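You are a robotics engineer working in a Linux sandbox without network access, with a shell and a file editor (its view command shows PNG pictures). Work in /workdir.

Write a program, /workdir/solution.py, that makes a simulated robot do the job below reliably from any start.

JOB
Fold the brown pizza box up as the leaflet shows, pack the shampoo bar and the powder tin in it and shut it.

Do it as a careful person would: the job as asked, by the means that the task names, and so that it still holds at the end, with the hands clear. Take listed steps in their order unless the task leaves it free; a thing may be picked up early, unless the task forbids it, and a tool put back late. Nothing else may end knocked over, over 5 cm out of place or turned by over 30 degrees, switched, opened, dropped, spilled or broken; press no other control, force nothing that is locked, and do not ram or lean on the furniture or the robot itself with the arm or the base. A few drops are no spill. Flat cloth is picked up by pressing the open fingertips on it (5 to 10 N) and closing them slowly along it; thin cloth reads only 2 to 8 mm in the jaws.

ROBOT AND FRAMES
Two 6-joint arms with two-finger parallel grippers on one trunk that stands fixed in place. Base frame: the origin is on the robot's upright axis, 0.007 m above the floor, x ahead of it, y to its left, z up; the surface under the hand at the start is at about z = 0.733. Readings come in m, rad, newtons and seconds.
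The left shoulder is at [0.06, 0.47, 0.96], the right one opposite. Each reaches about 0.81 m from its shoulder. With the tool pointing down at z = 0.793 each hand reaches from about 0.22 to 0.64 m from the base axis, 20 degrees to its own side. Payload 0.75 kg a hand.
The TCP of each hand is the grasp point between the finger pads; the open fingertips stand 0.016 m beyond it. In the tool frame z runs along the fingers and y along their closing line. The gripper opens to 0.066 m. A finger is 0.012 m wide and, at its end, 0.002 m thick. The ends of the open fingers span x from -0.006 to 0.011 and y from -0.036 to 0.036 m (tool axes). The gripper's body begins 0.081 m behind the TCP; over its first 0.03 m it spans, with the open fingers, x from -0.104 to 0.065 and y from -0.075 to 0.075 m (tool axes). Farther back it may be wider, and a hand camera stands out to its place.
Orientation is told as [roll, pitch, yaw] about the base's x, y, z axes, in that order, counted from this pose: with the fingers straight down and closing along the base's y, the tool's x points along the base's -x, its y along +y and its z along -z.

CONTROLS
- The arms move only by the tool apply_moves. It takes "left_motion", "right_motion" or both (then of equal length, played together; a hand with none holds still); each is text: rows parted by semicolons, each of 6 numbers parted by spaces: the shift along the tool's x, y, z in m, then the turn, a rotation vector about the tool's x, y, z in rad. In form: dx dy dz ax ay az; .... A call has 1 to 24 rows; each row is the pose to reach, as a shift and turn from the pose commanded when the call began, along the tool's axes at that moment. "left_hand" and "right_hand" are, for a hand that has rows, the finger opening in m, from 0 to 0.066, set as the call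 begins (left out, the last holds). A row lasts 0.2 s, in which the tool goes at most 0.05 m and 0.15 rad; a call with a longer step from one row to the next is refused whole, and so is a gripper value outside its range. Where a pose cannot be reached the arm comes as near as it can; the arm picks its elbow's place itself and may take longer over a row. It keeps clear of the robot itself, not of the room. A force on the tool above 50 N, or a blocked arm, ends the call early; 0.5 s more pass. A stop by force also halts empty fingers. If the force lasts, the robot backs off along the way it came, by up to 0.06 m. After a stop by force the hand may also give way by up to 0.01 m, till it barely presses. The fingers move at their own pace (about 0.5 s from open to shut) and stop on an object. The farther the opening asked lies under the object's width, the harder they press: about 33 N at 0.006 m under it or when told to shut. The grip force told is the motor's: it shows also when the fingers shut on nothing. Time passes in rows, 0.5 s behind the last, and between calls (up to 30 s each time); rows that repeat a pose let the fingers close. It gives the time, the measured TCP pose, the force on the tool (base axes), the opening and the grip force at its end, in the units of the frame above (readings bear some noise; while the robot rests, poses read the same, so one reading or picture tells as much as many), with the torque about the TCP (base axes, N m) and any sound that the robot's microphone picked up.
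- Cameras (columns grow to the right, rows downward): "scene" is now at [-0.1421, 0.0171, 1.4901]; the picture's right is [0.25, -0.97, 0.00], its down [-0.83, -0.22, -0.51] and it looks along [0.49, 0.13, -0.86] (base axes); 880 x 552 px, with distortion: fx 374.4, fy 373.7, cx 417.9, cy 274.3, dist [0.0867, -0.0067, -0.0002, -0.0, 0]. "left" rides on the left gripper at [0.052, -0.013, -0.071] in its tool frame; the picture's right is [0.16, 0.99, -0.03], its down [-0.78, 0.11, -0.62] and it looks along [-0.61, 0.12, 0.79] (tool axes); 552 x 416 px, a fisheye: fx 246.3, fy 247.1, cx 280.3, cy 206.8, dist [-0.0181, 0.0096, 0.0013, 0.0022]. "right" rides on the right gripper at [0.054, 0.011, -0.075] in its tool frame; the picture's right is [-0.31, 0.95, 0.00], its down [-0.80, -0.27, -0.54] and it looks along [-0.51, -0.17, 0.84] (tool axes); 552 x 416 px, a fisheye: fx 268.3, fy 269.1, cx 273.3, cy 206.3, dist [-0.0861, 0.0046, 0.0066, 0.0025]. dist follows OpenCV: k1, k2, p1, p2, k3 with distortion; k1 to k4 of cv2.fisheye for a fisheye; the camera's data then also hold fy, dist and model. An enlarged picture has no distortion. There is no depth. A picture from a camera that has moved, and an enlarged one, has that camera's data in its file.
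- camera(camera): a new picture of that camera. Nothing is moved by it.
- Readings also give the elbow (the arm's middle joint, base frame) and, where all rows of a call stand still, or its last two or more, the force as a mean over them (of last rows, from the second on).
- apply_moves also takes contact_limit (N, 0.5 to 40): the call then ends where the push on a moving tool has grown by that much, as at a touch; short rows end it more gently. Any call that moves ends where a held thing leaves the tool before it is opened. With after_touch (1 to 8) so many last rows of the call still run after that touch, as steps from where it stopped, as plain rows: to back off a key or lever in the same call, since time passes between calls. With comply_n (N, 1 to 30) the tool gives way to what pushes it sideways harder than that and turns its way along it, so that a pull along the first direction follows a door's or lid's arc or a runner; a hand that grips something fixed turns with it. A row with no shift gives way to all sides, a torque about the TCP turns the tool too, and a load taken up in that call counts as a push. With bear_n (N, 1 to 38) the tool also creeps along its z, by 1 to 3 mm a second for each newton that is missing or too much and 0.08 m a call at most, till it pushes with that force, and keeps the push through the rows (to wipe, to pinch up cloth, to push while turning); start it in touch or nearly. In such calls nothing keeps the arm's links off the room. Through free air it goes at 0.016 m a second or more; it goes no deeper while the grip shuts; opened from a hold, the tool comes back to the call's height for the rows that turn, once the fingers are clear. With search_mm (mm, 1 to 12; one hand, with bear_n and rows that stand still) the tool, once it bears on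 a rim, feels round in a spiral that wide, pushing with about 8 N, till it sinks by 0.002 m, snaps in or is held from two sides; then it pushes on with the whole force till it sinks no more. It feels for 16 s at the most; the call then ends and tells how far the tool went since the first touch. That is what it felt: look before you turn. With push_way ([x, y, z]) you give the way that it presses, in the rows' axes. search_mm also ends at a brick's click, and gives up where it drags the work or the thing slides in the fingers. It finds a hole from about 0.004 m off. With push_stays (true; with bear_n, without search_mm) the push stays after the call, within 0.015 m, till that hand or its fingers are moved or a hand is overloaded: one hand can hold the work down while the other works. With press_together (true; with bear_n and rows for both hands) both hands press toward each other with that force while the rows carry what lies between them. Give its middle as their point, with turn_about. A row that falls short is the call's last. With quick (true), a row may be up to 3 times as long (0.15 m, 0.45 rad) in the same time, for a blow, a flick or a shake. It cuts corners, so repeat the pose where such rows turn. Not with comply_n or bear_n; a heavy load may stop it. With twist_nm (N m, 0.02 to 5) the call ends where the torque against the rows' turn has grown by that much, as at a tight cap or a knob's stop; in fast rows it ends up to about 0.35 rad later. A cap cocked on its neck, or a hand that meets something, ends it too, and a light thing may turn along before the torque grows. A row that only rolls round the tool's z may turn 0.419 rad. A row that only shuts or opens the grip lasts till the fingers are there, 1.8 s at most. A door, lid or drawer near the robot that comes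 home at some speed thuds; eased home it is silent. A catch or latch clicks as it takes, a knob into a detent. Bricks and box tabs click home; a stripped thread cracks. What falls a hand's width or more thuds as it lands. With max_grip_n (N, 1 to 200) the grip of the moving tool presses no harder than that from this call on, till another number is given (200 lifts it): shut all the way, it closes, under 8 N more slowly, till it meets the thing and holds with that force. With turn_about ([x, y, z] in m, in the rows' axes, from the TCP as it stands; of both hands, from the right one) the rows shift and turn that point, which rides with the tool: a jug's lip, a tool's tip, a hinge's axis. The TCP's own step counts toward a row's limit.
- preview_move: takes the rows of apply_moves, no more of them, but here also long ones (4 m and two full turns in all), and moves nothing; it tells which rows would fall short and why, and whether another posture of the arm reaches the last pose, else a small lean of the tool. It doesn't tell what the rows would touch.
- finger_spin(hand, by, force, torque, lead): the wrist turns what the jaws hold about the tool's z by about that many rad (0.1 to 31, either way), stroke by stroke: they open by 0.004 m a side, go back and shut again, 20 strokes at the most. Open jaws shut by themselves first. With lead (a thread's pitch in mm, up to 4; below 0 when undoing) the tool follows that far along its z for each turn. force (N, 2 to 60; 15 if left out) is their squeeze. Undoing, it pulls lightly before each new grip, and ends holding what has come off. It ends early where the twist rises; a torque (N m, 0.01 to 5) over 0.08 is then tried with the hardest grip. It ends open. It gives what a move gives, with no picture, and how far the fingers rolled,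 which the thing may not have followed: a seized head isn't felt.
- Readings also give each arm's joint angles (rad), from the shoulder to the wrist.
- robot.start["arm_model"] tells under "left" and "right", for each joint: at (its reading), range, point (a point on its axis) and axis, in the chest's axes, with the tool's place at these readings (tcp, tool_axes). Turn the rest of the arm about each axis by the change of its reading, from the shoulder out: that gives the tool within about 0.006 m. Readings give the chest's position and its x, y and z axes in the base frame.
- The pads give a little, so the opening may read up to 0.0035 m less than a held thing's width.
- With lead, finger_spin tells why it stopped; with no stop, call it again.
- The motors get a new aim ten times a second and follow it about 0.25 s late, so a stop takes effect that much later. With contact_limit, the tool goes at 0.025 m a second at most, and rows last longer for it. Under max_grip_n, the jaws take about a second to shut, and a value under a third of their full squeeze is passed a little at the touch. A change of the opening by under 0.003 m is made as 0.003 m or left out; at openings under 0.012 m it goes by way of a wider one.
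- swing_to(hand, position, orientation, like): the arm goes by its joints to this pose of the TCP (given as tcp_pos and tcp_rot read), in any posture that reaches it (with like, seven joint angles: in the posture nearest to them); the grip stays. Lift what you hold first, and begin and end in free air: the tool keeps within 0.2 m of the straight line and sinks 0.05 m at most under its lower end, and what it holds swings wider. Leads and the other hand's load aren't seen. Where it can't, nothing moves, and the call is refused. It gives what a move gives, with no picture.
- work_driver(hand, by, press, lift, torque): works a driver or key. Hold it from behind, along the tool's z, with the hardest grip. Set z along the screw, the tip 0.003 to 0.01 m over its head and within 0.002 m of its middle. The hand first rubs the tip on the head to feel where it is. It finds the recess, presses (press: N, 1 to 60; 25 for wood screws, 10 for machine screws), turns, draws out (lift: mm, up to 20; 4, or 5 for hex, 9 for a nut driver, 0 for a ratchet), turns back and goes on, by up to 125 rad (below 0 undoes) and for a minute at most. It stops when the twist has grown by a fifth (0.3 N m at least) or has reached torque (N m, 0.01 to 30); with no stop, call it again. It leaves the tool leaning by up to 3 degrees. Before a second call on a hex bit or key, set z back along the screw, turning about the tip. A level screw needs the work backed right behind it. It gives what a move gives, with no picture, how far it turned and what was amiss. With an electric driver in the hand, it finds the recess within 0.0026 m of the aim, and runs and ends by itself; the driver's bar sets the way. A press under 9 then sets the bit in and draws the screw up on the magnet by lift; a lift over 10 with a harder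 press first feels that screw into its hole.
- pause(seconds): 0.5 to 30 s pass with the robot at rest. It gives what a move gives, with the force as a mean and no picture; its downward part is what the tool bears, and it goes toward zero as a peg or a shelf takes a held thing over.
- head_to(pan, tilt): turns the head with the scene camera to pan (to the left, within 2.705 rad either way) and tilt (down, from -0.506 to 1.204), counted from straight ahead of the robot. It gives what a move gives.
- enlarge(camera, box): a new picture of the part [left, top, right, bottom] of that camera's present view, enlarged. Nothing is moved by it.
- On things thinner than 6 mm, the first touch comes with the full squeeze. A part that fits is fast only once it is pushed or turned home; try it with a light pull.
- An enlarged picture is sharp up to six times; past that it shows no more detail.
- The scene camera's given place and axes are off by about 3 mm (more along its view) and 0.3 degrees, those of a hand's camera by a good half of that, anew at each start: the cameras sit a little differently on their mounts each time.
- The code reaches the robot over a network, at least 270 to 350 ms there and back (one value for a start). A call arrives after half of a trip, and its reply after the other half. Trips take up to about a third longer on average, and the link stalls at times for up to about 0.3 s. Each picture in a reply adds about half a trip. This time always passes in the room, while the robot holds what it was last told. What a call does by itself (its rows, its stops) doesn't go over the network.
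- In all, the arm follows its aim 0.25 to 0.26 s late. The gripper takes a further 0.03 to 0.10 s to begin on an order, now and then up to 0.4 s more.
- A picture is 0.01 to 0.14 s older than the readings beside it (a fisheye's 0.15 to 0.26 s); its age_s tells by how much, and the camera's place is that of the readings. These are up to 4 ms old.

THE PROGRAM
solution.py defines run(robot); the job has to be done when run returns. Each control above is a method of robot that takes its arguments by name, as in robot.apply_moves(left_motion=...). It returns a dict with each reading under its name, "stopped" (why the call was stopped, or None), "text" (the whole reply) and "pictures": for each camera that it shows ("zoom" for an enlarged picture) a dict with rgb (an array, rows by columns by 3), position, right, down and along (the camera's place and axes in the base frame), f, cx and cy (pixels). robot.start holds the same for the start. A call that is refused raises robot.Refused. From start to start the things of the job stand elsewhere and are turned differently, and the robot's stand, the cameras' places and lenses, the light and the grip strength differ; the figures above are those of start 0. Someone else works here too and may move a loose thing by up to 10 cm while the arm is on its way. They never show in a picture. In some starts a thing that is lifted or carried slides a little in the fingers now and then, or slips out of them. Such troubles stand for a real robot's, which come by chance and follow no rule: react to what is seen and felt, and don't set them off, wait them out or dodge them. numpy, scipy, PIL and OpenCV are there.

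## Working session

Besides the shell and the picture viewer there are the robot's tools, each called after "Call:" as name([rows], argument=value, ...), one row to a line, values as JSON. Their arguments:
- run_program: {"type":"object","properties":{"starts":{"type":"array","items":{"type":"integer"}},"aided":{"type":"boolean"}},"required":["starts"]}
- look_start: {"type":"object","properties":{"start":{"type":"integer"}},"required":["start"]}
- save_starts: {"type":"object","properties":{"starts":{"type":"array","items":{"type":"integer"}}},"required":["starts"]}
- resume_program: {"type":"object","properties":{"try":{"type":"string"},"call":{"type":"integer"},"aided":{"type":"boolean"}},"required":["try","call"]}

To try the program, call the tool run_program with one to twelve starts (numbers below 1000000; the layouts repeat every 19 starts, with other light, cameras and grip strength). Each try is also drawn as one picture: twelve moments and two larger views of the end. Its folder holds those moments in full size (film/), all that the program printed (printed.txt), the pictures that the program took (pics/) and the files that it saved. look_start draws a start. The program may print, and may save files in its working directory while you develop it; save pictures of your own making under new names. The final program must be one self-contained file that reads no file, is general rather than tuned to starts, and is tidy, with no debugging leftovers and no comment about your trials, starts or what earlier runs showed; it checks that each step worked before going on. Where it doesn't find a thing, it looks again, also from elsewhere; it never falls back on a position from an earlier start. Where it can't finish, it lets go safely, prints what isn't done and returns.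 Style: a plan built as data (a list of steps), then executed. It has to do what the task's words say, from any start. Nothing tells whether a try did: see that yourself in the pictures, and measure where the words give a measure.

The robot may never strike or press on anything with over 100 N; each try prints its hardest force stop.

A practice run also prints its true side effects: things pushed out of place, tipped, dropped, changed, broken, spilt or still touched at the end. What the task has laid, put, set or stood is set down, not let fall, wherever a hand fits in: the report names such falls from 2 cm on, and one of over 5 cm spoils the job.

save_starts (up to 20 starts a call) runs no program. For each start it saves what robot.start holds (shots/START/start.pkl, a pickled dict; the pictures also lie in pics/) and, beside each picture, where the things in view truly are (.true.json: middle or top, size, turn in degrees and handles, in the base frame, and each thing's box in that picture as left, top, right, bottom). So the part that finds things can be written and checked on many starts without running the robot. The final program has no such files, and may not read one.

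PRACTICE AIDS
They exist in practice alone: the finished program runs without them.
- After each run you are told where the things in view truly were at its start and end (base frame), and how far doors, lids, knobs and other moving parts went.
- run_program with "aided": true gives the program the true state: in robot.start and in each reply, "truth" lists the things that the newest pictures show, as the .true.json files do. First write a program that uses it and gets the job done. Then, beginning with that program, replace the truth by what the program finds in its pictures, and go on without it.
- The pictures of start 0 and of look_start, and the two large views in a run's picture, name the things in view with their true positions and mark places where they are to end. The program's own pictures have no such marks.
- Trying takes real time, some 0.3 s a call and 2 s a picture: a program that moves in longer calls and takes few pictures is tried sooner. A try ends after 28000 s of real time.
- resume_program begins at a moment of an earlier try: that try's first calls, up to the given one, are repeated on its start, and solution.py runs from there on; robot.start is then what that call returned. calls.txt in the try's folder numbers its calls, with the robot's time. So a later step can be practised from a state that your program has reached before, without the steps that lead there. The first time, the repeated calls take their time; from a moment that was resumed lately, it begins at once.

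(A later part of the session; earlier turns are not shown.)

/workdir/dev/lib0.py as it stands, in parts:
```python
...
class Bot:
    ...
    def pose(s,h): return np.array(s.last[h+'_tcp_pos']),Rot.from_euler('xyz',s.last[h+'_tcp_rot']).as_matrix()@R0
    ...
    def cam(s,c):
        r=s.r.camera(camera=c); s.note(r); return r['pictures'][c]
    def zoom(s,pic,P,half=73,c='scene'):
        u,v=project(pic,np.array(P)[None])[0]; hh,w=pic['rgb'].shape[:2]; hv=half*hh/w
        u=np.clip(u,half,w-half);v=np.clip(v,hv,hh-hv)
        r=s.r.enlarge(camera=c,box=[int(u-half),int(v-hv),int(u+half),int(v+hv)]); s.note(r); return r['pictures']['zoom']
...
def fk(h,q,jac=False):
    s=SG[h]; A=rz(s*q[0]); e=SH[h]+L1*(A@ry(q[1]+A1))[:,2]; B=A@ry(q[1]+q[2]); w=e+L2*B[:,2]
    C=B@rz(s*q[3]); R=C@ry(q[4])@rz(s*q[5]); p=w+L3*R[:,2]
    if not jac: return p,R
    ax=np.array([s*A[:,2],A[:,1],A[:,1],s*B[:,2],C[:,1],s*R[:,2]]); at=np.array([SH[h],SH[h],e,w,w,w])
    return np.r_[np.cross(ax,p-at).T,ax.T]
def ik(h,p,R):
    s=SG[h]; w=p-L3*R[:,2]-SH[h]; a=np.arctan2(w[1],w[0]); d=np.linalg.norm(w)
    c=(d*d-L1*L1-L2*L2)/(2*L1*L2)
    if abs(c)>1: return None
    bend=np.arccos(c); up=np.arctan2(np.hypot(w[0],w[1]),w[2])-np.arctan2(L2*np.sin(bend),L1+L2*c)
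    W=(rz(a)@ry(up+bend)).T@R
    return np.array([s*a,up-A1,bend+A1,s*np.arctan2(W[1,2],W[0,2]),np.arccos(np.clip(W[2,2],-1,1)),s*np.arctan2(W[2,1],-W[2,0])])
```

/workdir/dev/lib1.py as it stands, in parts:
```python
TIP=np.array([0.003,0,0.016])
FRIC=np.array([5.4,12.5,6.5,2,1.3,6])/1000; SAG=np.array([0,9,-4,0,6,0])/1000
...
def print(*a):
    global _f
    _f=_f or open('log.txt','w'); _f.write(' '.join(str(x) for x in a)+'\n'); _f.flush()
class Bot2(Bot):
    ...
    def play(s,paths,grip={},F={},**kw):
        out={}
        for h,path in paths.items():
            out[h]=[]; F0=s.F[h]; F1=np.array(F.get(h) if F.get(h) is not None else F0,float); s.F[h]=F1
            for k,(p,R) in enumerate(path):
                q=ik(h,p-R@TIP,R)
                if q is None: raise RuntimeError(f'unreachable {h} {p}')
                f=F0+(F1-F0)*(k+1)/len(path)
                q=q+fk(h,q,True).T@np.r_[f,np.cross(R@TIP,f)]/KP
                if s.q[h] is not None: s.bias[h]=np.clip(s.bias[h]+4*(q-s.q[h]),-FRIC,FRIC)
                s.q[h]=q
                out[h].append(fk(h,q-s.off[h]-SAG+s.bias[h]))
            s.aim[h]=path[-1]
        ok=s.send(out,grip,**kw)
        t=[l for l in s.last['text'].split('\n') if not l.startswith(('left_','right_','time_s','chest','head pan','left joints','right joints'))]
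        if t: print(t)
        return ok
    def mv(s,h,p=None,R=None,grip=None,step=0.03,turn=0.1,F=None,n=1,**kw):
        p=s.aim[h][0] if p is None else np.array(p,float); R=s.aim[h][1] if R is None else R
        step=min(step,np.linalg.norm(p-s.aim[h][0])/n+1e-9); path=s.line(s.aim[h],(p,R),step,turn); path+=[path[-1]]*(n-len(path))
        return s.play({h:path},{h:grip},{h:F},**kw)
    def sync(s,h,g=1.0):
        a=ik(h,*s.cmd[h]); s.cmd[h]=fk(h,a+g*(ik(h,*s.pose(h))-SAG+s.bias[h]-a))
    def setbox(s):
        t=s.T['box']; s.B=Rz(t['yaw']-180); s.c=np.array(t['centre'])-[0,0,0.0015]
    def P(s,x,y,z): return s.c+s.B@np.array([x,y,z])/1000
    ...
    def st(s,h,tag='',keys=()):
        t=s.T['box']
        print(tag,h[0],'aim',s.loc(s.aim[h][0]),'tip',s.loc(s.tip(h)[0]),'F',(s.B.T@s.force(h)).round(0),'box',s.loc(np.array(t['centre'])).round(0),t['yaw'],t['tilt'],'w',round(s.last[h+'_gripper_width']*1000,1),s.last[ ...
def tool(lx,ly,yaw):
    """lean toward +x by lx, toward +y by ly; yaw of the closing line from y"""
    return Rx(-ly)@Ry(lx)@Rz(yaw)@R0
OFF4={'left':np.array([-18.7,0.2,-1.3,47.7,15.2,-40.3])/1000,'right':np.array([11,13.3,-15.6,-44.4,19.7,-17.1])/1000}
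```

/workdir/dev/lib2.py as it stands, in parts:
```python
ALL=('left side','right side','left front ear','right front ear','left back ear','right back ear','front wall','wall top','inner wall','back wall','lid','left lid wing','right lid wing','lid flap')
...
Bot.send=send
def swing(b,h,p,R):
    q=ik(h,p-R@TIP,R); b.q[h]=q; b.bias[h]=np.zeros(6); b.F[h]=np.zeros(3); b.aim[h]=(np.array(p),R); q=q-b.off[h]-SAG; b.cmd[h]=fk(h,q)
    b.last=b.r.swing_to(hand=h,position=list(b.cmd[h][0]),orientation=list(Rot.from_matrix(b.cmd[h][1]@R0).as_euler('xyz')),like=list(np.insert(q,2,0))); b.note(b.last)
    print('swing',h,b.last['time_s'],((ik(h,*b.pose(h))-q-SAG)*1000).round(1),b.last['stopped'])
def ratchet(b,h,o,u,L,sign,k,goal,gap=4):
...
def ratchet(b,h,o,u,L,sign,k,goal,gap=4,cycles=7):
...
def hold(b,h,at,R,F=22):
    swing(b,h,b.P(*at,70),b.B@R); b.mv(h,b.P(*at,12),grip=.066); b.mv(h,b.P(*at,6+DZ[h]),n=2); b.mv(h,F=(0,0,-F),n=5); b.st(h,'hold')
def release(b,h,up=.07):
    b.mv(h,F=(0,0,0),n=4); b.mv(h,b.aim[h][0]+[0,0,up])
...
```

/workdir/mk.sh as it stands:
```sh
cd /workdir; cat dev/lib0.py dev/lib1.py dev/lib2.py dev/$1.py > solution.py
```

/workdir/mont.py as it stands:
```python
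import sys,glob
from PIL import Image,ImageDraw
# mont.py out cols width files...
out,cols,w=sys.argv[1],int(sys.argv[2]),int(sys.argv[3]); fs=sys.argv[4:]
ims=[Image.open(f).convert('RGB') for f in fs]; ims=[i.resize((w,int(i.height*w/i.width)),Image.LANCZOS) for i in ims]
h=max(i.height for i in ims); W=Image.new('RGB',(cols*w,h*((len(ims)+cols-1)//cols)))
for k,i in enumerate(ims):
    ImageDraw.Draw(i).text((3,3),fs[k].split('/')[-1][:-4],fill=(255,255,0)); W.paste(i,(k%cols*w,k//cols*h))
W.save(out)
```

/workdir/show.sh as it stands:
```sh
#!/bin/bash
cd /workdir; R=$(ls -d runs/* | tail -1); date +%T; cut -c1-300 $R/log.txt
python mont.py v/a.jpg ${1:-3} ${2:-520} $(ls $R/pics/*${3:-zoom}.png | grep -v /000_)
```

Call:
run_program(starts=[4], aided=true)

```text
start 4: the program ran to its end; ended at 240 s after 111 calls; force stops 1, the hardest at 50 N; side effects: none; picture: runs/015_start4/film.png
truly, at the start (base frame, m): brown pizza box middle [0.344, -0.149, 0.746], turned 175.0 degrees; shampoo bar middle [0.433, 0.139, 0.759], turned 73.0 degrees; brown pizza box inside top [0.344, -0.151, 0.748], turned 175.0 degrees; powder tin middle [0.422, 0.228, 0.759], turned 35.0 degrees; brown pizza box right side middle [0.239, -0.14, 0.746], turned to -0.0 degrees (shut 90.0, open 0.0); brown pizza box front wall middle [0.353, -0.049, 0.746], turned to -0.0 degrees (shut 90.0, open 0.0); brown pizza box inner wall middle [0.358, 0.005, 0.746], turned to 0.0 degrees (shut 90.0, open 0.0); brown pizza box back wall middle [0.335, -0.25, 0.746], turned to -0.0 degrees (shut 90.0, open 0.0); brown pizza box right front ear middle [0.248, -0.038, 0.746], turned to -0.0 degrees (shut 90.0, open 0.0); brown pizza box wall top middle [0.356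, -0.022, 0.746], turned to -0.0 degrees (shut 90.0, open 0.0); brown pizza box left side middle [0.449, -0.159, 0.746], turned to -0.0 degrees (shut 90.0, open 0.0); brown pizza box right back ear middle [0.23, -0.24, 0.746], turned to 0.0 degrees (shut 90.0, open 0.0); brown pizza box left front ear middle [0.458, -0.057, 0.746], turned to -0.0 degrees (shut 90.0, open 0.0); brown pizza box left back ear middle [0.44, -0.259, 0.746], turned to 0.0 degrees (shut 90.0, open 0.0); goods tray middle [0.444, 0.186, 0.751], turned 0.0 degrees; brown pizza box lid middle [0.326, -0.345, 0.746], turned to 0.0 degrees (shut 90.0, open 0.0)
truly, at the end (base frame, m): brown pizza box middle [0.407, -0.166, 0.747], turned -176.0 degrees; shampoo bar middle [0.433, 0.139, 0.759], turned 73.0 degrees; brown pizza box inside top [0.407, -0.167, 0.748], turned -176.0 degrees; powder tin middle [0.422, 0.228, 0.759], turned 35.0 degrees; brown pizza box inner wall middle [0.397, -0.011, 0.746], turned to 0.2 degrees (shut 90.0, open 0.0); brown pizza box wall top middle [0.399, -0.038, 0.746], turned to 0.0 degrees (shut 90.0, open 0.0); brown pizza box front wall middle [0.4, -0.065, 0.747], turned to -0.2 degrees (shut 90.0, open 0.0); brown pizza box right front ear middle [0.334, -0.081, 0.778], turned to 56.9 degrees (shut 90.0, open 0.0); brown pizza box left front ear middle [0.489, -0.058, 0.769], turned to 1.0 degrees (shut 90.0, open 0.0); brown pizza box right back ear middle [0.345, -0.253, 0.778], turned to 67.9 degrees (shut 90.0, open 0.0); brown pizza box back wall middle [0.413, -0.266, 0.746], turned to -0.0 degrees (shut 90.0, open 0.0); brown pizza box left back ear middle [0.502, -0.26, 0.769], turned to 0.6 degrees (shut 90.0, open 0.0); brown pizza box right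 side middle [0.317, -0.171, 0.769], turned to 69.1 degrees (shut 90.0, open 0.0); brown pizza box lid middle [0.419, -0.362, 0.746], turned to 0.1 degrees (shut 90.0, open 0.0); brown pizza box left side middle [0.496, -0.16, 0.769], turned to 70.4 degrees (shut 90.0, open 0.0); goods tray middle [0.444, 0.186, 0.751], turned 0.0 degrees
truly, parts that move: brown pizza box right side turns from 90 (shut) to 0 (open) degrees: -0 at the start, -0 to 131.6 on the way, 69.1 at the end; brown pizza box front wall turns from 90 (shut) to 0 (open) degrees: -0 at the start, -4.6 to 0.6 on the way, -0.2 at the end; brown pizza box inner wall turns from 90 (shut) to 0 (open) degrees: 0 at the start, -0.1 to 1.8 on the way, 0.2 at the end; brown pizza box back wall turns from 90 (shut) to 0 (open) degrees: -0 at the start, -0.9 to 1.3 on the way, -0 at the end; brown pizza box right front ear turns from 90 (shut) to 0 (open) degrees: -0 at the start, -0 to 112.2 on the way, 56.9 at the end; brown pizza box wall top turns from 90 (shut) to 0 (open) degrees: -0 at the start, -0.1 to 0.9 on the way, 0 at the end; brown pizza box left side turns from 90 (shut) to 0 (open) degrees: -0 at the start, -0 to 132.5 on the way, 70.4 at the end; brown pizza box right back ear turns from 90 (shut) to 0 (open) degrees: 0 at the start, -0.2 to 132.5 on the way, 67.9 at the end
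```

```bash
cd /workdir && ./show.sh 2 700
```

```text
08:44:18
swing left 1.9 [ 5.1 13.9 -1.7  2.7  2.4  7. ] None
swing right 4.0 [4.3 0.1 2.6 1.1 0.3 7.7] None
dragged r aim [ 51.6 -15.6  75.7] tip [ 51.5 -19.1  69.1] F [-0.  1. -3.] box [ 51. -10.   2.] 178.0 0 w 66.0 0.1 []
swing right 15.4 [  3.1  -3.5  28.3  -4.5 -16.3  10. ] None
close r aim [102.5   0.    0.3] tip [103.   -1.8   0.3] F [ 9.  5. 27.] box [0. 0. 2.] 178.0 0 w 51.2 13.5 [0.4]
25 r aim [101.2  -0.   11.3] tip [99.3 -1.3 12.1] F [10.  7. 25.] box [-1.  1.  2.] 178.0 0 w 49.8 12.7 [27.0]
up r aim [108.1   0.   13.7] tip [103.   -3.8   3.6] F [-8. -4.  2.] box [-3.  1.  2.] 178.0 0 w 60.7 0.1 [7.5]
close r aim [102.3   0.    1.7] tip [100.2  -3.6   1.6] F [ 3.  0. 20.] box [-2. -0.  2.] 178.0 0 w 52.8 10.7 [8.0]
45 r aim [96.2 -0.  20.4] tip [94.4 -0.9 19.4] F [-3. -4. 30.] box [-3. -0.  2.] 178.0 0 w 44.5 11.0 [51.4]
up r aim [108.9  -0.   13.7] tip [104.8  -3.8   3.3] F [-6. -3.  2.] box [-8. -2.  2.] 179.0 0 w 62.5 0.1 [21.7]
close r aim [100.8   0.    1.7] tip [98.5 -1.4  2.1] F [ 2.  0. 14.] box [-4.  1.  2.] 180.0 0 w 45.4 8.7 [20.7]
45 r aim [93.6 -0.  17.8] tip [91.8  1.4 18.2] F [-3. -3. 23.] box [-4.  1.  2.] 180.0 0 w 41.7 9.1 [65.6]
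up r aim [105.2  -0.   13.7] tip [100.5  -4.    3.3] F [-7. -4.  2.] box [-8. -2.  2.] -180.0 0 w 55.6 0.0 [31.3]
close r aim [86.8  0.   1.7] tip [84.6 -2.2  2.2] F [ 3.  1. 12.] box [-2.  1.  2.] -180.0 0 w 12.2 6.1 [72.0]
45 r aim [81.8  0.   6. ] tip [81.7  0.2  7.8] F [-2. -2. 25.] box [-1.  1.  2.] 180.0 0 w 11.5 15.4 [116.0]
up r aim [88.6  0.  13.7] tip [84.7 -4.5  4.2] F [-6. -4.  2.] box [-7. -2.  2.] -179.0 0 w 21.7 0.1 [61.7]
close r aim [82.2  0.   1.7] tip [84.  -1.6  2.3] F [ 6.  2. 10.] box [3. 1. 2.] -179.0 0 w 2.2 23.2 [89.9]
shut r aim [81.5  0.   2.7] tip [79.7 -2.8  2.6] F [-4. -4.  3.] box [-1.  1.  2.] -179.0 0 w 1.9 23.3 [89.5]
STOP stopped in row 17 (right hand): the force on the tool passed its limit at 50 N (the readings are from after the stop); the commanded pose is now the measured one
['stops so far: 1, the hardest at 50 N', 'stopped in row 17 (right hand): the force on the tool passed its limit at 50 N (the readings are from after the stop); the commanded pose is now the measured one']
48 r aim [79.5 -0.   3.8] tip [78.6 -0.5  4.7] F [ 1. -1. -0.] box [ 1. -0.  2.] -179.0 0 w 2.2 23.2 [132.5]
['stops so far: 1, the hardest at 50 N']
['stops so far: 1, the hardest at 50 N']
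['stops so far: 1, the hardest at 50 N']
done r aim [86.5  0.  73.7] tip [87.1 -0.8 73.7] F [ 1. -1. -4.] box [0. 2. 2.] -179.0 0 w 40.0 0.0 [70.5, 0.7, -0.0, 0.1, 0.0, 0.3]
swing right 101.0 [ -7.9  17.6   3.2   8.2  -4.4 -15.8] None
['stops so far: 1, the hardest at 50 N']
['stops so far: 1, the hardest at 50 N']
["right hand out of reach, approached as far as the arm can: row 3 (row 3: the arm would meet the robot's body; short by 0.01 m and 0.017 rad)", 'stops so far: 1, the hardest at 50 N']
['stops so far: 1, the hardest at 50 N']
close r aim [-102.5    0.     0.3] tip [-104.9   -4.4    2.1] F [-8. -6. 34.] box [-1.  2.  2.] -179.0 0 w 51.7 13.7 [0.6]
['stops so far: 1, the hardest at 50 N']
25 r aim [-101.5   -0.    11.4] tip [-97.2   1.   11.9] F [-9. -8. 32.] box [4. 9. 2.] -179.0 0 w 50.5 13.2 [26.1]
['stops so far: 1, the hardest at 50 N']
['stops so far: 1, the hardest at 50 N']
up r aim [-108.4    0.    13.7] tip [-107.4    1.9   17.3] F [ 4.  3. -4.] box [3. 8. 2.] -179.0 0 w 61.6 0.0 [7.0]
['stops so far: 1, the hardest at 50 N']
['stops so far: 1, the hardest at 50 N']
['stops so far: 1, the hardest at 50 N']
['stops so far: 1, the hardest at 50 N']
close r aim [-102.4   -0.     1.7] tip [-103.1    1.7    3.4] F [-4. -3. 19.] box [-1.  0.  2.] -179.0 0 w 54.6 10.9 [7.5]
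['stops so far: 1, the hardest at 50 N']
45 r aim [-96.8   0.   21. ] tip [-93.7   6.   18.7] F [-8. -6. 23.] box [5. 4. 2.] 180.0 0 w 44.9 11.0 [50.7]
['stops so far: 1, the hardest at 50 N']
['stops so far: 1, the hardest at 50 N']
up r aim [-109.8    0.    13.7] tip [-108.9    0.8   16.8] F [ 3.  5. -3.] box [ 8. -0.  2.] -180.0 0 w 64.8 0.1 [21.2]
['stops so far: 1, the hardest at 50 N']
['stops so far: 1, the hardest at 50 N']
['stops so far: 1, the hardest at 50 N']
['stops so far: 1, the hardest at 50 N']
close r aim [-100.9   -0.     1.7] tip [-101.1    0.6    3.4] F [-3. -4. 13.] box [-2.  0.  2.] -180.0 0 w 51.4 9.3 [21.8]
['stops so far: 1, the hardest at 50 N']
45 r aim [-95.7  -0.   19.9] tip [-92.9   3.9  17.9] F [-7. -5. 15.] box [4. 4. 2.] 179.0 0 w 40.2 8.7 [67.5]
['stops so far: 1, the hardest at 50 N']
['stops so far: 1, the hardest at 50 N']
up r aim [-108.2   -0.    13.7] tip [-108.     2.2   16.7] F [ 3.  4. -4.] box [5. 2. 2.] 179.0 0 w 61.1 0.0 [32.9]
['stops so far: 1, the hardest at 50 N']
['stops so far: 1, the hardest at 50 N']
['stops so far: 1, the hardest at 50 N']
['stops so far: 1, the hardest at 50 N']
close r aim [-86.6  -0.    1.7] tip [-87.2   1.7   3.4] F [-4. -4. 11.] box [-0.  1.  2.] 179.0 0 w 11.5 4.4 [73.0]
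['stops so far: 1, the hardest at 50 N']
shut r aim [-81.5   0.    2.7] tip [-84.7   1.1   3.5] F [-5. -4.  8.] box [-2.  1.  2.] 179.0 0 w 3.2 10.7 [83.6]
['stops so far: 1, the hardest at 50 N']
48 r aim [-79.5  -0.    3.8] tip [-76.7   4.7   4.3] F [-4. -3.  4.] box [4. 6. 2.] 179.0 0 w 2.9 23.3 [131.6]
['stops so far: 1, the hardest at 50 N']
['stops so far: 1, the hardest at 50 N']
['stops so far: 1, the hardest at 50 N']
done r aim [-86.5   0.   73.7] tip [-84.8   0.8  75.2] F [-1.  1. -3.] box [3. 0. 2.] 179.0 0 w 40.0 0.1 [69.6, 68.9, -0.0, 0.0, 0.0, -0.2]
swing right 169.5 [ 2.2 17.4  5.6 -0.1 -6.9  4.3] None
swing left 172.0 [-4.4 -1.4 21.7 -9.1 -4.1  6.9] None
['stops so far: 1, the hardest at 50 N']
['stops so far: 1, the hardest at 50 N']
['stops so far: 1, the hardest at 50 N']
hold l aim [ -0. 162.   6.] tip [  1.2 164.4   6.1] F [-3.  3. 31.] box [ 2. -5.  2.] 179.0 0 w 65.7 0.0 []
swing right 179.5 [ 8.5 -2.2 20.6 -9.3 -5.7  1.1] None
['stops so far: 1, the hardest at 50 N']
['stops so far: 1, the hardest at 50 N']
['stops so far: 1, the hardest at 50 N']
90 r aim [ 56.8 -84.3  38.4] tip [ 57.4 -93.5  34.4] F [ 2. -3. -2.] box [-10.  -6.   2.] 175.0 0 w 0.0 17.7 [110.0, 3.6]
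['stops so far: 1, the hardest at 50 N']
140 r aim [ 61.  -52.8  36.9] tip [ 74.7 -84.7  35.6] F [ -5. -17.  14.] box [ 0. -4.  2.] 178.0 0 w 0.0 17.7 [105.7, 5.9]
['stops so far: 1, the hardest at 50 N']
ear r aim [ 62.4 -95.9  86.3] tip [ 59.2 -99.4  81. ] F [ 0.  0. -4.] box [-2. -4.  2.] 177.0 0 w 0.0 18.7 [70.8, 0.9]
swing right 193.3 [ -8.4   9.9   2.4   9.4  -2.9 -18.2] None
['stops so far: 1, the hardest at 50 N']
['stops so far: 1, the hardest at 50 N']
['stops so far: 1, the hardest at 50 N']
90 r aim [-57.3 -84.3  38.8] tip [-61.1 -88.7  33.4] F [-4. -5.  2.] box [ 1. -1.  2.] 177.0 1 w 0.0 17.8 [82.7, 73.8]
['stops so far: 1, the hardest at 50 N']
140 r aim [-61.5 -52.8  37.2] tip [-65.5 -57.7  31.9] F [-3. -3.  3.] box [ 1. -1.  2.] 177.0 0 w 0.0 18.4 [65.4, 132.5]
['stops so far: 1, the hardest at 50 N']
ear r aim [-62.9 -95.9  86.6] tip [-65.9 -99.4  84.3] F [-0.  0. -4.] box [ 1. -1.  0.] 177.0 0 w 0.0 18.2 [62.9, 68.0]
swing right 206.8 [  0.8  -4.7  23.   -6.8 -11.1   3.8] None
['stops so far: 1, the hardest at 50 N']
['stops so far: 1, the hardest at 50 N']
['stops so far: 1, the hardest at 50 N']
90 r aim [-61.3  84.3  41. ] tip [-71.8  89.   35.8] F [ 1. 12. -4.] box [2. 0. 4.] 178.0 1 w 0.0 17.7 [91.3, 87.1]
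['stops so far: 1, the hardest at 50 N']
140 r aim [-65.2  52.8  39. ] tip [-70.4  57.2  37.3] F [ 1.  9. -1.] box [35. -6.  2.] -171.0 0 w 0.0 18.0 [63.2, 112.2]
['stops so far: 1, the hardest at 50 N']
ear r aim [-66.6  95.9  88.3] tip [-69.4  91.1  80.1] F [ 1.  0. -4.] box [35. -6.  2.] -171.0 0 w 0.0 18.1 [69.2, 57.0]
swing right 220.6 [ 2.7  0.7 21.7 -3.7 -4.2  2.9] None
['stops so far: 1, the hardest at 50 N']
['stops so far: 1, the hardest at 50 N']
['stops so far: 1, the hardest at 50 N']
90 r aim [56.4 84.3 38.1] tip [57.6 80.6 32.2] F [10.  7. -1.] box [-16.   4.   2.] -176.0 0 w 0.0 18.3 [121.1, 4.5]
['stops so far: 1, the hardest at 50 N']
140 r aim [60.5 52.8 36.6] tip [58.1 50.3 28.5] F [ 8.  6. -1.] box [-17.   4.   2.] -176.0 0 w 0.0 18.5 [117.9, 0.9]
['stops so far: 1, the hardest at 50 N']
ear r aim [62.  95.9 86.1] tip [56.9 93.1 72.4] F [ 1.  1. -3.] box [-17.   4.   2.] -176.0 0 w 0.0 17.9 [71.4, 1.0]
['stops so far: 1, the hardest at 50 N']
['stops so far: 1, the hardest at 50 N']
swing right 239.4 [ 5.7 20.9  3.7  1.9 -3.7  9.8] None
```

View /workdir/v/a.jpg

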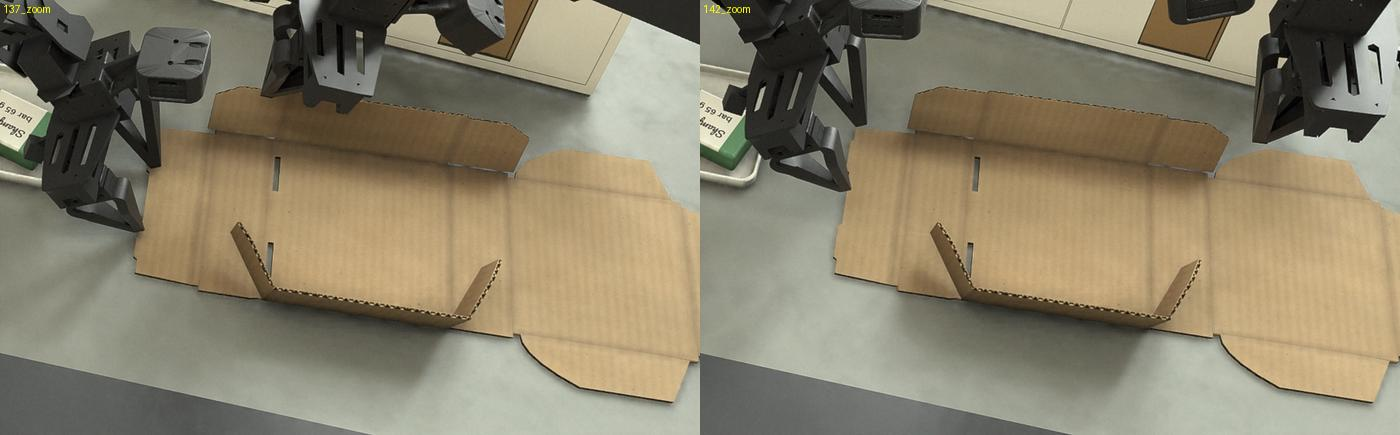

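```bash
cd /workdir && sed -i "s/('left_','right_','time_s'/('stops so far','left_','right_','time_s'/" dev/lib1.py && python - <<'E'
s=open('/workdir/dev/lib2.py').read()
s=s.replace("    print('swing',h,b.last['time_s'],((ik(h,*b.pose(h))-q-SAG)*1000).round(1),b.last['stopped'])","    b.cmd[h]=b.pose(h); print('swing',h,b.last['time_s'])")
s+='''
def ear(b,h,sx,sy,yaw,top=128,r=38):
    k=('left' if sx>0 else 'right'); K=[k+' side',k+(' front' if sy>0 else ' back')+' ear']
    n=np.array([-sx,0,0.]); d=np.array([0,sy,0.])
    def at(e,z=14,x=0):
        a=np.radians(e); return b.P(*(np.array([sx*(81.5+x),sy*73.3,z])+r*(d*np.cos(a)+n*np.sin(a)))),b.B@tool(0,0,yaw+sx*sy*e)
    swing(b,h,*at(0,75,10)); b.mv(h,*at(0,70,10),grip=0.05,n=2); b.st(h,'hover');b.mv(h,*at(0,14,10)); b.mv(h,*at(0),grip=0,max_grip_n=12,n=6); b.st(h,0,K)
    for a in (0,30,60,90):
        b.play({h:[at(e,14+min(e,30)/15) for e in np.linspace(a,a+30 if a<90 else top,8)]}); b.st(h,a+30,K); print(b.last[h+'_moment'])
    b.play({h:[at(e,16) for e in np.linspace(top,75,9)]})
    b.mv(h,grip=.025,max_grip_n=200,n=2); b.mv(h,*at(75,85)); b.st(h,'ear',K); b.setbox()
'''
open('/workdir/dev/lib2.py','w').write(s)
E
cat > dev/e10.py <<'E'
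def run(robot):
    b=Bot2(robot,OFF4); b.sc=b.cam('scene'); b.setbox(); P=b.P; h='right'; K=['left side']
    at=lambda x,z,l:(P(81.5+x,0,z),b.B@tool(-l,0,90))
    swing(b,h,*at(8,75,0)); print(b.last['text'][:200]); b.mv(h,*at(8,70,0),grip=.05,n=3); b.st(h,'hover');b.mv(h,*at(8,10,0)); b.st(h,'down')
    for wait in (0,30,90):
        b.mv(h,*at(0,10,0),grip=0,n=5)
        b.mv(h,*at(-5.5,8,40),turn=.05); b.st(h,'bent',K)
        for _ in range(wait//30): robot.pause(seconds=30)
        b.mv(h,*at(0,10,0)); b.mv(h,grip=.05,n=4); b.st(h,wait,K); b.setbox()
    b.mv(h,*at(8,75,0))
    swing(b,h,P(0,-100,90),b.B@tool(0,0,90))
    hold(b,'left',(0,160),tool(0,36,-90))
    ear(b,h,1,-1,90)
    b.zoom(b.sc,P(0,0,30),110)
    ear(b,h,1,1,-90)
    release(b,'left')
    swing(b,h,P(0,-100,150),b.B@tool(0,0,90))
    b.zoom(b.sc,P(0,0,30),110)
E
./mk.sh e10
```

```text
(no output)
```

Call:
resume_program(try="015_start4", call=111, aided=true)

```text
start 4: the program ran to its end; ended at 459 s after 53 calls; force stops 1, the hardest at 50 N; side effects: none; picture: runs/016_start4/film.png
truly, at the start (base frame, m): brown pizza box middle [0.344, -0.149, 0.746], turned 175.0 degrees; shampoo bar middle [0.433, 0.139, 0.759], turned 73.0 degrees; brown pizza box inside top [0.344, -0.151, 0.748], turned 175.0 degrees; powder tin middle [0.422, 0.228, 0.759], turned 35.0 degrees; brown pizza box right side middle [0.239, -0.14, 0.746], turned to -0.0 degrees (shut 90.0, open 0.0); brown pizza box front wall middle [0.353, -0.049, 0.746], turned to -0.0 degrees (shut 90.0, open 0.0); brown pizza box inner wall middle [0.358, 0.005, 0.746], turned to 0.0 degrees (shut 90.0, open 0.0); brown pizza box back wall middle [0.335, -0.25, 0.746], turned to -0.0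 degrees (shut 90.0, open 0.0); brown pizza box right front ear middle [0.248, -0.038, 0.746], turned to -0.0 degrees (shut 90.0, open 0.0); brown pizza box wall top middle [0.356, -0.022, 0.746], turned to -0.0 degrees (shut 90.0, open 0.0); brown pizza box left side middle [0.449, -0.159, 0.746], turned to -0.0 degrees (shut 90.0, open 0.0); brown pizza box right back ear middle [0.23, -0.24, 0.746], turned to 0.0 degrees (shut 90.0, open 0.0); brown pizza box left front ear middle [0.458, -0.057, 0.746], turned to -0.0 degrees (shut 90.0, open 0.0); brown pizza box left back ear middle [0.44, -0.259, 0.746], turned to 0.0 degrees (shut 90.0, open 0.0); goods tray middle [0.444, 0.186, 0.751], turned 0.0 degrees; brown pizza box lid middle [0.326, -0.345, 0.746], turned to 0.0 degrees (shut 90.0, open 0.0)
truly, at the end (base frame, m): brown pizza box middle [0.41, -0.17, 0.747], turned -175.0 degrees; shampoo bar middle [0.433, 0.139, 0.759], turned 73.0 degrees; brown pizza box inside top [0.411, -0.172, 0.748], turned -175.0 degrees; powder tin middle [0.422, 0.228, 0.759], turned 35.0 degrees; brown pizza box inner wall middle [0.396, -0.016, 0.746], turned to 0.3 degrees (shut 90.0, open 0.0); brown pizza box wall top middle [0.399, -0.043, 0.746], turned to 0.4 degrees (shut 90.0, open 0.0); brown pizza box front wall middle [0.401, -0.07, 0.747], turned to -0.9 degrees (shut 90.0, open 0.0); brown pizza box left front ear middle [0.464, -0.08, 0.777], turned to 65.0 degrees (shut 90.0, open 0.0); brown pizza box right front ear middle [0.335, -0.088, 0.778], turned to 56.5 degrees (shut 90.0, open 0.0); brown pizza box right back ear middle [0.351, -0.26, 0.778], turned to 67.6 degrees (shut 90.0, open 0.0); brown pizza box left back ear middle [0.482, -0.249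, 0.776], turned to 65.6 degrees (shut 90.0, open 0.0); brown pizza box back wall middle [0.42, -0.271, 0.746], turned to 0.1 degrees (shut 90.0, open 0.0); brown pizza box right side middle [0.321, -0.179, 0.769], turned to 68.6 degrees (shut 90.0, open 0.0); brown pizza box lid middle [0.428, -0.366, 0.746], turned to 0.1 degrees (shut 90.0, open 0.0); brown pizza box left side middle [0.498, -0.162, 0.77], turned to 75.3 degrees (shut 90.0, open 0.0); brown pizza box right lid wing middle [0.334, -0.377, 0.747], turned to 0.4 degrees (shut 90.0, open 0.0)
truly, parts that move: brown pizza box right side turns from 90 (shut) to 0 (open) degrees: -0 at the start, -0 to 131.6 on the way, 68.6 at the end; brown pizza box front wall turns from 90 (shut) to 0 (open) degrees: -0 at the start, -4.6 to 0.9 on the way, -0.9 at the end; brown pizza box inner wall turns from 90 (shut) to 0 (open) degrees: 0 at the start, -0.1 to 1.8 on the way, 0.3 at the end; brown pizza box back wall turns from 90 (shut) to 0 (open) degrees: -0 at the start, -0.9 to 1.3 on the way, 0.1 at the end; brown pizza box right front ear turns from 90 (shut) to 0 (open) degrees: -0 at the start, -0 to 112.2 on the way, 56.5 at the end; brown pizza box wall top turns from 90 (shut) to 0 (open) degrees: -0 at the start, -0.1 to 1.3 on the way, 0.4 at the end; brown pizza box left side turns from 90 (shut) to 0 (open) degrees: -0 at the start, -0 to 132.5 on the way, 75.3 at the end; brown pizza box right back ear turns from 90 (shut) to 0 (open) degrees: 0 at the start, -0.2 to 132.5 on the way, 67.6 at the end
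```

```bash
cd /workdir && ./show.sh 2 700
```

```text
08:57:02
swing right 242.3
time_s: 242.3
left_tcp_pos: [0.3858, 0.0165, 0.8202]
left_tcp_rot: [0.002, -0.585, -1.59]
left_contact_force: [-0.6, 0.9, -3.9]
left_moment: [-0.07, -0.05, 0.01]
left_gripper_width: 0.066
left_gripper
hover r aim [89.5 -0.  70. ] tip [88.9 -1.9 65.2] F [-7. -6.  1.] box [0. 0. 2.] -176.0 0 w 50.4 0.1 []
down r aim [89.5 -0.  10. ] tip [91.2  0.5 10.1] F [0. 1. 2.] box [0. 0. 2.] -176.0 0 w 50.4 0.0 []
bent r aim [76. -0.  8.] tip [74.8  4.1  8.4] F [1. 1. 3.] box [-1.  1.  2.] -176.0 0 w 1.9 23.3 [128.3]
0 r aim [81.5 -0.  10. ] tip [81.9  3.5  9.7] F [-5. -4.  2.] box [0. 0. 0.] -176.0 0 w 49.6 0.0 [71.7]
bent r aim [76. -0.  8.] tip [75.9  3.1  9.4] F [ 0. -0.  3.] box [ 2. -1.  2.] -177.0 0 w 2.1 22.0 [128.8]
30 r aim [81.5 -0.  10. ] tip [82.5  2.5 10. ] F [-8. -5.  2.] box [ 2. -2.  2.] -175.0 0 w 50.4 0.1 [75.0]
bent r aim [76. -0.  8.] tip [75.5  2.8  9.1] F [1. 1. 3.] box [ 1. -2.  2.] -176.0 0 w 1.9 23.1 [128.7]
90 r aim [81.5 -0.  10. ] tip [81.7  3.1  9.8] F [-8. -4.  2.] box [ 1. -1.  2.] -175.0 0 w 49.6 0.1 [75.0]
swing right 401.4
swing left 402.6
hold l aim [ -0. 160.   6.] tip [  4.  158.5   6.2] F [ 1. -1. 25.] box [ 1. -1.  2.] -175.0 0 w 65.5 0.1 []
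swing right 408.6
hover r aim [  91.5 -111.3   70. ] tip [  89.  -111.6   66. ] F [-7. -2.  2.] box [ 1. -1.  2.] -175.0 0 w 49.6 0.1 []
0 r aim [  81.5 -111.3   14. ] tip [  83.7 -112.6   13.1] F [6. 2. 1.] box [ 1. -1.  2.] -175.0 0 w 2.5 14.1 [88.8, -0.7]
30 r aim [  62.5 -106.2   16. ] tip [  64.3 -107.8   14. ] F [ 8.  3. -1.] box [ 1. -1.  2.] -175.0 0 w 2.2 13.3 [89.3, 29.3]
[-0.12, 0.11, 0.1]
60 r aim [ 48.6 -92.3  16. ] tip [ 50.5 -94.3  14.8] F [7. 2. 0.] box [ 1. -1.  2.] -175.0 0 w 2.2 13.8 [89.6, 59.1]
[0.02, -0.02, 0.12]
90 r aim [ 43.5 -73.3  16. ] tip [ 44.8 -74.9  15.3] F [-7. -3.  2.] box [ 1. -1.  2.] -175.0 0 w 2.2 13.1 [89.3, 89.5]
[-0.07, 0.16, 0.07]
120 r aim [ 51.6 -49.9  16. ] tip [ 52.5 -51.5  14.7] F [-4. -3.  1.] box [ 1. -1.  2.] -175.0 0 w 2.2 13.8 [89.2, 127.7]
[0.02, 0.14, 0.1]
ear r aim [ 44.8 -83.1  85. ] tip [ 48.2 -85.5  84.3] F [ 1.  1. -3.] box [ 1. -1.  2.] -175.0 0 w 25.2 0.0 [75.1, 65.7]
swing right 432.3
hover r aim [ 91.5 111.3  70. ] tip [ 92.6 109.5  62.8] F [ 8.  5. -1.] box [0. 0. 2.] -175.0 0 w 50.3 0.0 []
0 r aim [ 81.5 111.3  14. ] tip [ 80.3 111.1   6.5] F [ 2.  1. -3.] box [0. 0. 2.] -175.0 0 w 10.8 0.6 [77.7, 4.1]
30 r aim [ 62.5 106.2  16. ] tip [ 61.7 106.4   7.8] F [11.  8. -0.] box [0. 0. 2.] -175.0 0 w 2.2 11.1 [89.5, 28.6]
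[-0.01, -0.05, -0.13]
60 r aim [48.6 92.3 16. ] tip [47.6 92.7  8.5] F [10.  8.  0.] box [-1.  0.  2.] -175.0 0 w 2.2 11.6 [89.6, 58.8]
[0.01, 0.05, -0.16]
90 r aim [43.5 73.3 16. ] tip [42.1 74.   9.5] F [10.  8. -5.] box [-1.  0.  2.] -175.0 0 w 2.2 11.2 [89.4, 88.8]
[-0.03, 0.16, -0.11]
120 r aim [51.6 49.9 16. ] tip [49.7 50.4  9.3] F [ 8.  6. -3.] box [-1.  0.  2.] -175.0 0 w 2.2 11.5 [89.0, 126.4]
[0.07, -0.04, -0.11]
ear r aim [44.8 83.1 85. ] tip [43.8 83.9 77.8] F [ 1.  0. -3.] box [-1.  0.  2.] -175.0 0 w 25.3 0.0 [75.3, 65.0]
swing right 458.0
```

View /workdir/v/a.jpg

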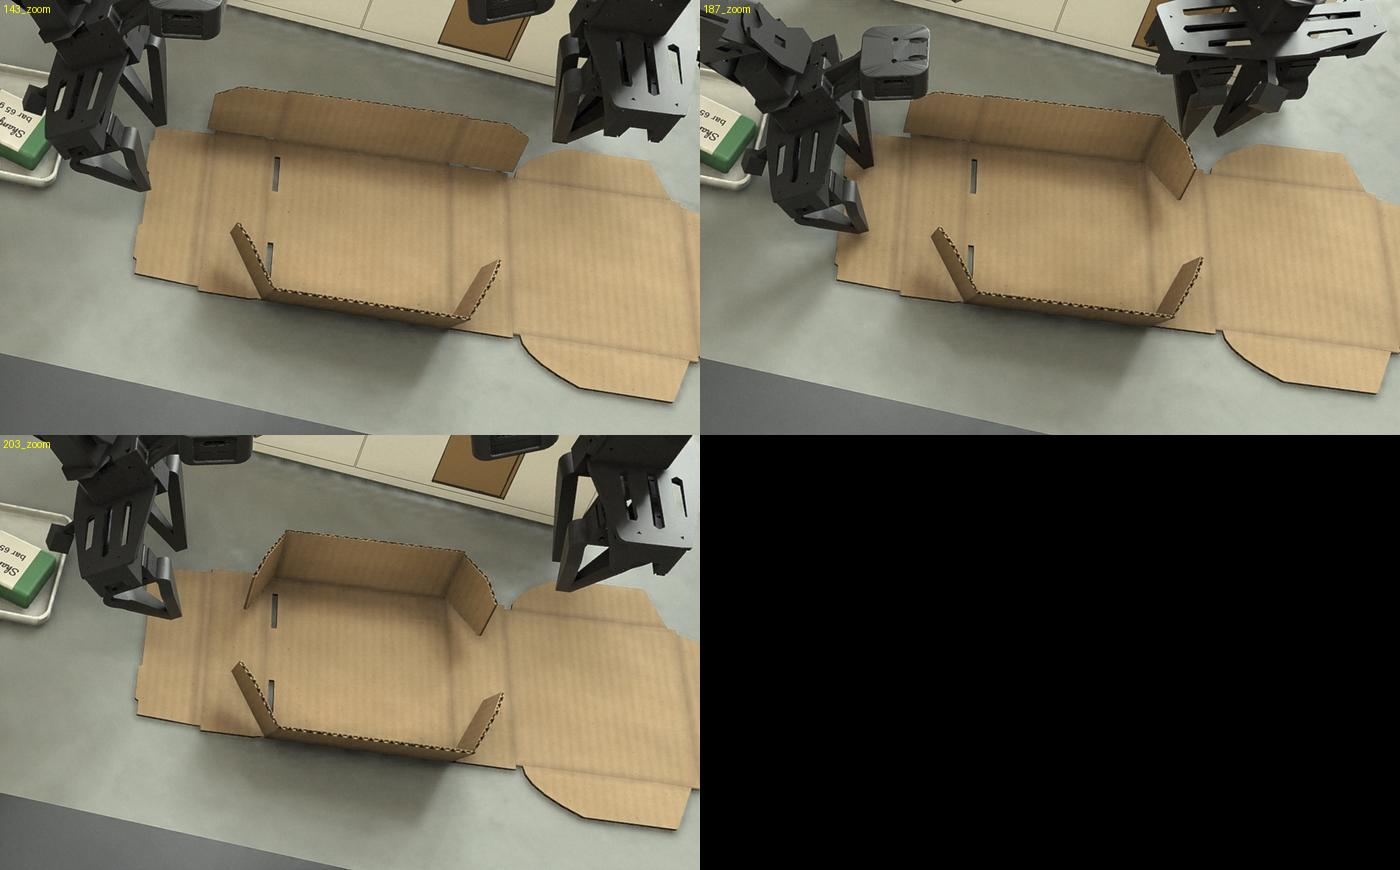

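```bash
cd /workdir && python - <<'E'
s=open('/workdir/dev/lib2.py').read()
s=s.replace("    b.cmd[h]=b.pose(h); print('swing',h,b.last['time_s'])","    b.cmd[h]=b.pose(h); anchor(b,h,grip)")
s=s.replace("def swing(b,h,p,R):","def swing(b,h,p,R,grip=None):")
s+='''
def anchor(b,h,grip=None):
    p,R=b.aim[h]; a,Q=fk(h,ik(h,p-R@TIP,R)-np.array([1,1,-1,1,1,1])*FRIC*2.5)
    b.play({h:[(a+Q@TIP,Q)]*2+[(p,R)]*3},{h:grip}); c=b.cmd[h][0]; b.sync(h); print('anchor',h[0],b.last['time_s'],((b.cmd[h][0]-c)*1000).round(1))
def chain(f,T,s=36,out=1.5):
    a=np.radians([f,f+T/2,f+T]); L=np.array([48,6.8,s])
    return 76.6+L@np.cos(a)+out*np.sin(a[2]),1.5+L@np.sin(a)-out*np.cos(a[2])
'''
open('/workdir/dev/lib2.py','w').write(s)
E
cat > dev/e11.py <<'E'
def run(robot):
    b=Bot2(robot,OFF4); b.sc=b.cam('scene'); b.setbox(); P=b.P; h='right'; l='left'; K=ALL[:4]+ALL[6:9]
    swing(b,l,P(-30,260,110),b.B@tool(0,50,0))
    ratchet(b,h,(0,131.4),(0,1),45.6,1,'inner wall',0,gap=2,cycles=1); b.setbox()
    hold(b,h,(0,-25),tool(0,-20,90),15); b.setbox()
    def low(y,z,w,lean=50):
        R=tool(0,lean,0); return P(*(np.array([-10,y,z])-R[:,1]*w/2)),b.B@R
    swing(b,l,*low(190,50,66),grip=.066)
    b.mv(l,*low(190,8,66)); b.mv(l,*low(186,1,66),F=(0,0,-2),n=3); b.mv(l,*low(169,1,66),step=.004); b.st(l,'under',K)
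    b.zoom(b.sc,P(0,100,30),73)
    b.mv(l,*low(*chain(15,18,36,3),66),F=(0,0,0),step=.006); b.st(l,15,K)
    for f,T,w in((28,22,66),(40,26,66),(52,30,66),(62,36,66),(70,50,66),(70,50,0),(78,70,0),(85,90,0),(88,100,0)):
        b.mv(l,*low(*chain(f,T),w,55),step=.008,grip=w/1000); b.st(l,(f,T),K)
        if f in(40,78,88): b.zoom(b.sc,P(0,80,40),73)
E
./mk.sh e11; tail -1 runs/016_start4/calls.txt
```

```text
164 458.3 s enlarge
```

Call:
resume_program(try="016_start4", call=164, aided=true)

```text
start 4: the program ran to its end; ended at 519 s after 36 calls; force stops 0; side effects: trial box is still touched; trial box inner is still touched; picture: runs/017_start4/film.png
truly, at the start (base frame, m): brown pizza box middle [0.344, -0.149, 0.746], turned 175.0 degrees; shampoo bar middle [0.433, 0.139, 0.759], turned 73.0 degrees; brown pizza box inside top [0.344, -0.151, 0.748], turned 175.0 degrees; powder tin middle [0.422, 0.228, 0.759], turned 35.0 degrees; brown pizza box right side middle [0.239, -0.14, 0.746], turned to -0.0 degrees (shut 90.0, open 0.0); brown pizza box front wall middle [0.353, -0.049, 0.746], turned to -0.0 degrees (shut 90.0, open 0.0); brown pizza box inner wall middle [0.358, 0.005, 0.746], turned to 0.0 degrees (shut 90.0, open 0.0); brown pizza box back wall middle [0.335, -0.25, 0.746], turned to -0.0 degrees (shut 90.0, open 0.0); brown pizza box right front ear middle [0.248, -0.038, 0.746], turned to -0.0 degrees (shut 90.0, open 0.0); brown pizza box wall top middle [0.356, -0.022, 0.746], turned to -0.0 degrees (shut 90.0, open 0.0); brown pizza box left side middle [0.449, -0.159, 0.746], turned to -0.0 degrees (shut 90.0, open 0.0); brown pizza box right back ear middle [0.23, -0.24, 0.746], turned to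 0.0 degrees (shut 90.0, open 0.0); brown pizza box left front ear middle [0.458, -0.057, 0.746], turned to -0.0 degrees (shut 90.0, open 0.0); brown pizza box left back ear middle [0.44, -0.259, 0.746], turned to 0.0 degrees (shut 90.0, open 0.0); goods tray middle [0.444, 0.186, 0.751], turned 0.0 degrees; brown pizza box lid middle [0.326, -0.345, 0.746], turned to 0.0 degrees (shut 90.0, open 0.0)
truly, at the end (base frame, m): brown pizza box middle [0.414, -0.175, 0.746], turned -175.0 degrees; shampoo bar middle [0.433, 0.139, 0.759], turned 73.0 degrees; brown pizza box inside top [0.414, -0.177, 0.748], turned -175.0 degrees; powder tin middle [0.422, 0.228, 0.759], turned 35.0 degrees; brown pizza box front wall middle [0.405, -0.075, 0.753], turned to 14.6 degrees (shut 90.0, open 0.0); brown pizza box back wall middle [0.423, -0.275, 0.746], turned to 0.0 degrees (shut 90.0, open 0.0); brown pizza box left front ear middle [0.472, -0.084, 0.779], turned to 64.9 degrees (shut 90.0, open 0.0); brown pizza box right front ear middle [0.335, -0.092, 0.779], turned to 56.8 degrees (shut 90.0, open 0.0); brown pizza box wall top middle [0.403, -0.049, 0.76], turned to 15.6 degrees (shut 90.0, open 0.0); brown pizza box inner wall middle [0.402, -0.037, 0.784], turned to 34.9 degrees (shut 90.0, open 0.0); brown pizza box left back ear middle [0.488, -0.253, 0.778], turned to 65.5 degrees (shut 90.0, open 0.0); brown pizza box right back ear middle [0.35, -0.264, 0.779], turned to 67.6 degrees (shut 90.0, open 0.0); brown pizza box left side middle [0.504, -0.167, 0.769], turned to 68.3 degrees (shut 90.0, open 0.0); brown pizza box right side middle [0.321, -0.183, 0.768], turned to 61.2 degrees (shut 90.0, open 0.0); brown pizza box lid middle [0.431, -0.371,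 0.746], turned to -0.0 degrees (shut 90.0, open 0.0); brown pizza box right lid wing middle [0.336, -0.382, 0.747], turned to 0.4 degrees (shut 90.0, open 0.0)
truly, parts that move: brown pizza box right side turns from 90 (shut) to 0 (open) degrees: -0 at the start, -0 to 69.1 on the way, 61.2 at the end; brown pizza box front wall turns from 90 (shut) to 0 (open) degrees: -0 at the start, -3.1 to 80.4 on the way, 14.6 at the end; brown pizza box inner wall turns from 90 (shut) to 0 (open) degrees: 0 at the start, 0 to 34.9 on the way, 34.9 at the end; brown pizza box back wall turns from 90 (shut) to 0 (open) degrees: -0 at the start, -0.6 to 0.3 on the way, 0 at the end; brown pizza box right front ear turns from 90 (shut) to 0 (open) degrees: -0 at the start, -0 to 84.5 on the way, 56.8 at the end; brown pizza box wall top turns from 90 (shut) to 0 (open) degrees: -0 at the start, -0.2 to 15.6 on the way, 15.6 at the end; brown pizza box left side turns from 90 (shut) to 0 (open) degrees: -0 at the start, -0 to 129 on the way, 68.3 at the end; brown pizza box right back ear turns from 90 (shut) to 0 (open) degrees: 0 at the start, 0 to 67.9 on the way, 67.6 at the end
```

```bash
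cd /workdir && ./show.sh 3 520
```

```text
09:05:07
anchor l 462.9 [1.5 3.9 4.6]
anchor r 467.3 [-1.2  1.6 -1.9]
close r aim [  0.  152.2   0.4] tip [ -4.4 157.2   0.9] F [ 1.  5. 21.] box [1. 3. 2.] -175.0 0 w 44.9 14.3 [0.9]
25 r aim [  0.  150.2  10.1] tip [ -7.  151.1  10.7] F [ 6.  8. 18.] box [-0. -2.  0.] -174.0 0 w 43.8 12.5 [21.9]
up r aim [  0.  156.9  58.7] tip [ -1.7 157.9  59. ] F [-8. -8.  1.] box [ 2. -2.  0.] -175.0 0 w 54.8 0.0 [4.6]
anchor r 487.9 [ 1.1 -3.5  5.3]
hold r aim [ -0.  -25.    4.7] tip [  0.2 -23.7   4.2] F [ 5. -0. 17.] box [ 1. -0.  2.] -175.0 0 w 65.7 0.0 []
anchor l 495.7 [-0.5 -2.9 -1.9]
under l aim [-10.  147.8  26.3] tip [ -2.6 152.2  26.8] F [-4.  9.  8.] box [-1.  0.  2.] -175.0 0 w 65.5 0.1 [75.2, 68.6, 64.9, 56.5, 0.6, -0.1, 5.3]
15 l aim [-10.  139.8  59.1] tip [ -6.4 143.3  54.2] F [ 0.  1. -7.] box [-1.  0.  2.] -175.0 0 w 66.0 0.0 [75.2, 68.6, 64.9, 56.5, 12.1, 5.8, 11.2]
(28, 22) l aim [-10.  129.6  82. ] tip [ -6.2 133.1  76.7] F [ 6. -5. -5.] box [-1.  0.  2.] -175.0 0 w 66.0 0.1 [75.2, 68.6, 64.9, 56.5, 23.9, 8.6, 14.1]
(40, 26) l aim [-10.  114.5  97.1] tip [ -5.3 119.6  91.3] F [-0.  4. -5.] box [-1.  0.  2.] -175.0 0 w 66.0 0.0 [73.3, 65.9, 65.8, 58.6, 37.1, 8.5, 14.0]
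(52, 30) l aim [-10.   96.4 108.1] tip [ -4.7 100.7 104.3] F [-5.  9.  2.] box [-1.  0.  2.] -175.0 0 w 66.0 0.1 [68.6, 61.6, 71.7, 67.5, 52.0, 8.5, 14.0]
(62, 36) l aim [-10.   77.9 113.5] tip [ -4.8  81.8 111.4] F [-3.  6.  3.] box [-1.  0.  2.] -175.0 0 w 66.0 0.1 [68.3, 61.2, 78.7, 76.0, 65.3, 8.5, 14.0]
(70, 50) l aim [-10.   56.8 112.3] tip [ -4.9  61.2 110.9] F [-6. 11.  3.] box [-1.  0.  2.] -175.0 0 w 66.0 0.0 [68.3, 61.2, 85.5, 84.5, 80.4, 7.8, 13.2]
(70, 50) l aim [-10.   75.7  85.3] tip [-7.8 76.4 84.7] F [ 1. -3.  2.] box [-1.  0.  2.] -175.0 0 w 0.0 17.5 [68.3, 61.2, 65.0, 56.9, 38.5, 0.3, 6.4]
(78, 70) l aim [-10.   54.2  75.1] tip [-7.5 55.9 74.2] F [-5.  9.  3.] box [-1.  0.  2.] -175.0 0 w 0.0 18.0 [68.3, 61.2, 65.0, 56.9, 38.5, 0.3, 6.4]
(85, 90) l aim [-10.   40.7  59.2] tip [-4.  42.4 65.3] F [-7. 14.  9.] box [ 1. -2.  2.] -175.0 0 w 0.0 16.7 [68.3, 61.2, 64.9, 56.8, 35.7, 3.6, 10.2]
(88, 100) l aim [-10.   37.4  50.5] tip [-3.4 39.8 54.9] F [-7. 14.  8.] box [ 1. -3.  2.] -175.0 0 w 0.0 17.9 [68.3, 61.2, 64.9, 56.8, 15.0, 15.6, 34.2]
```

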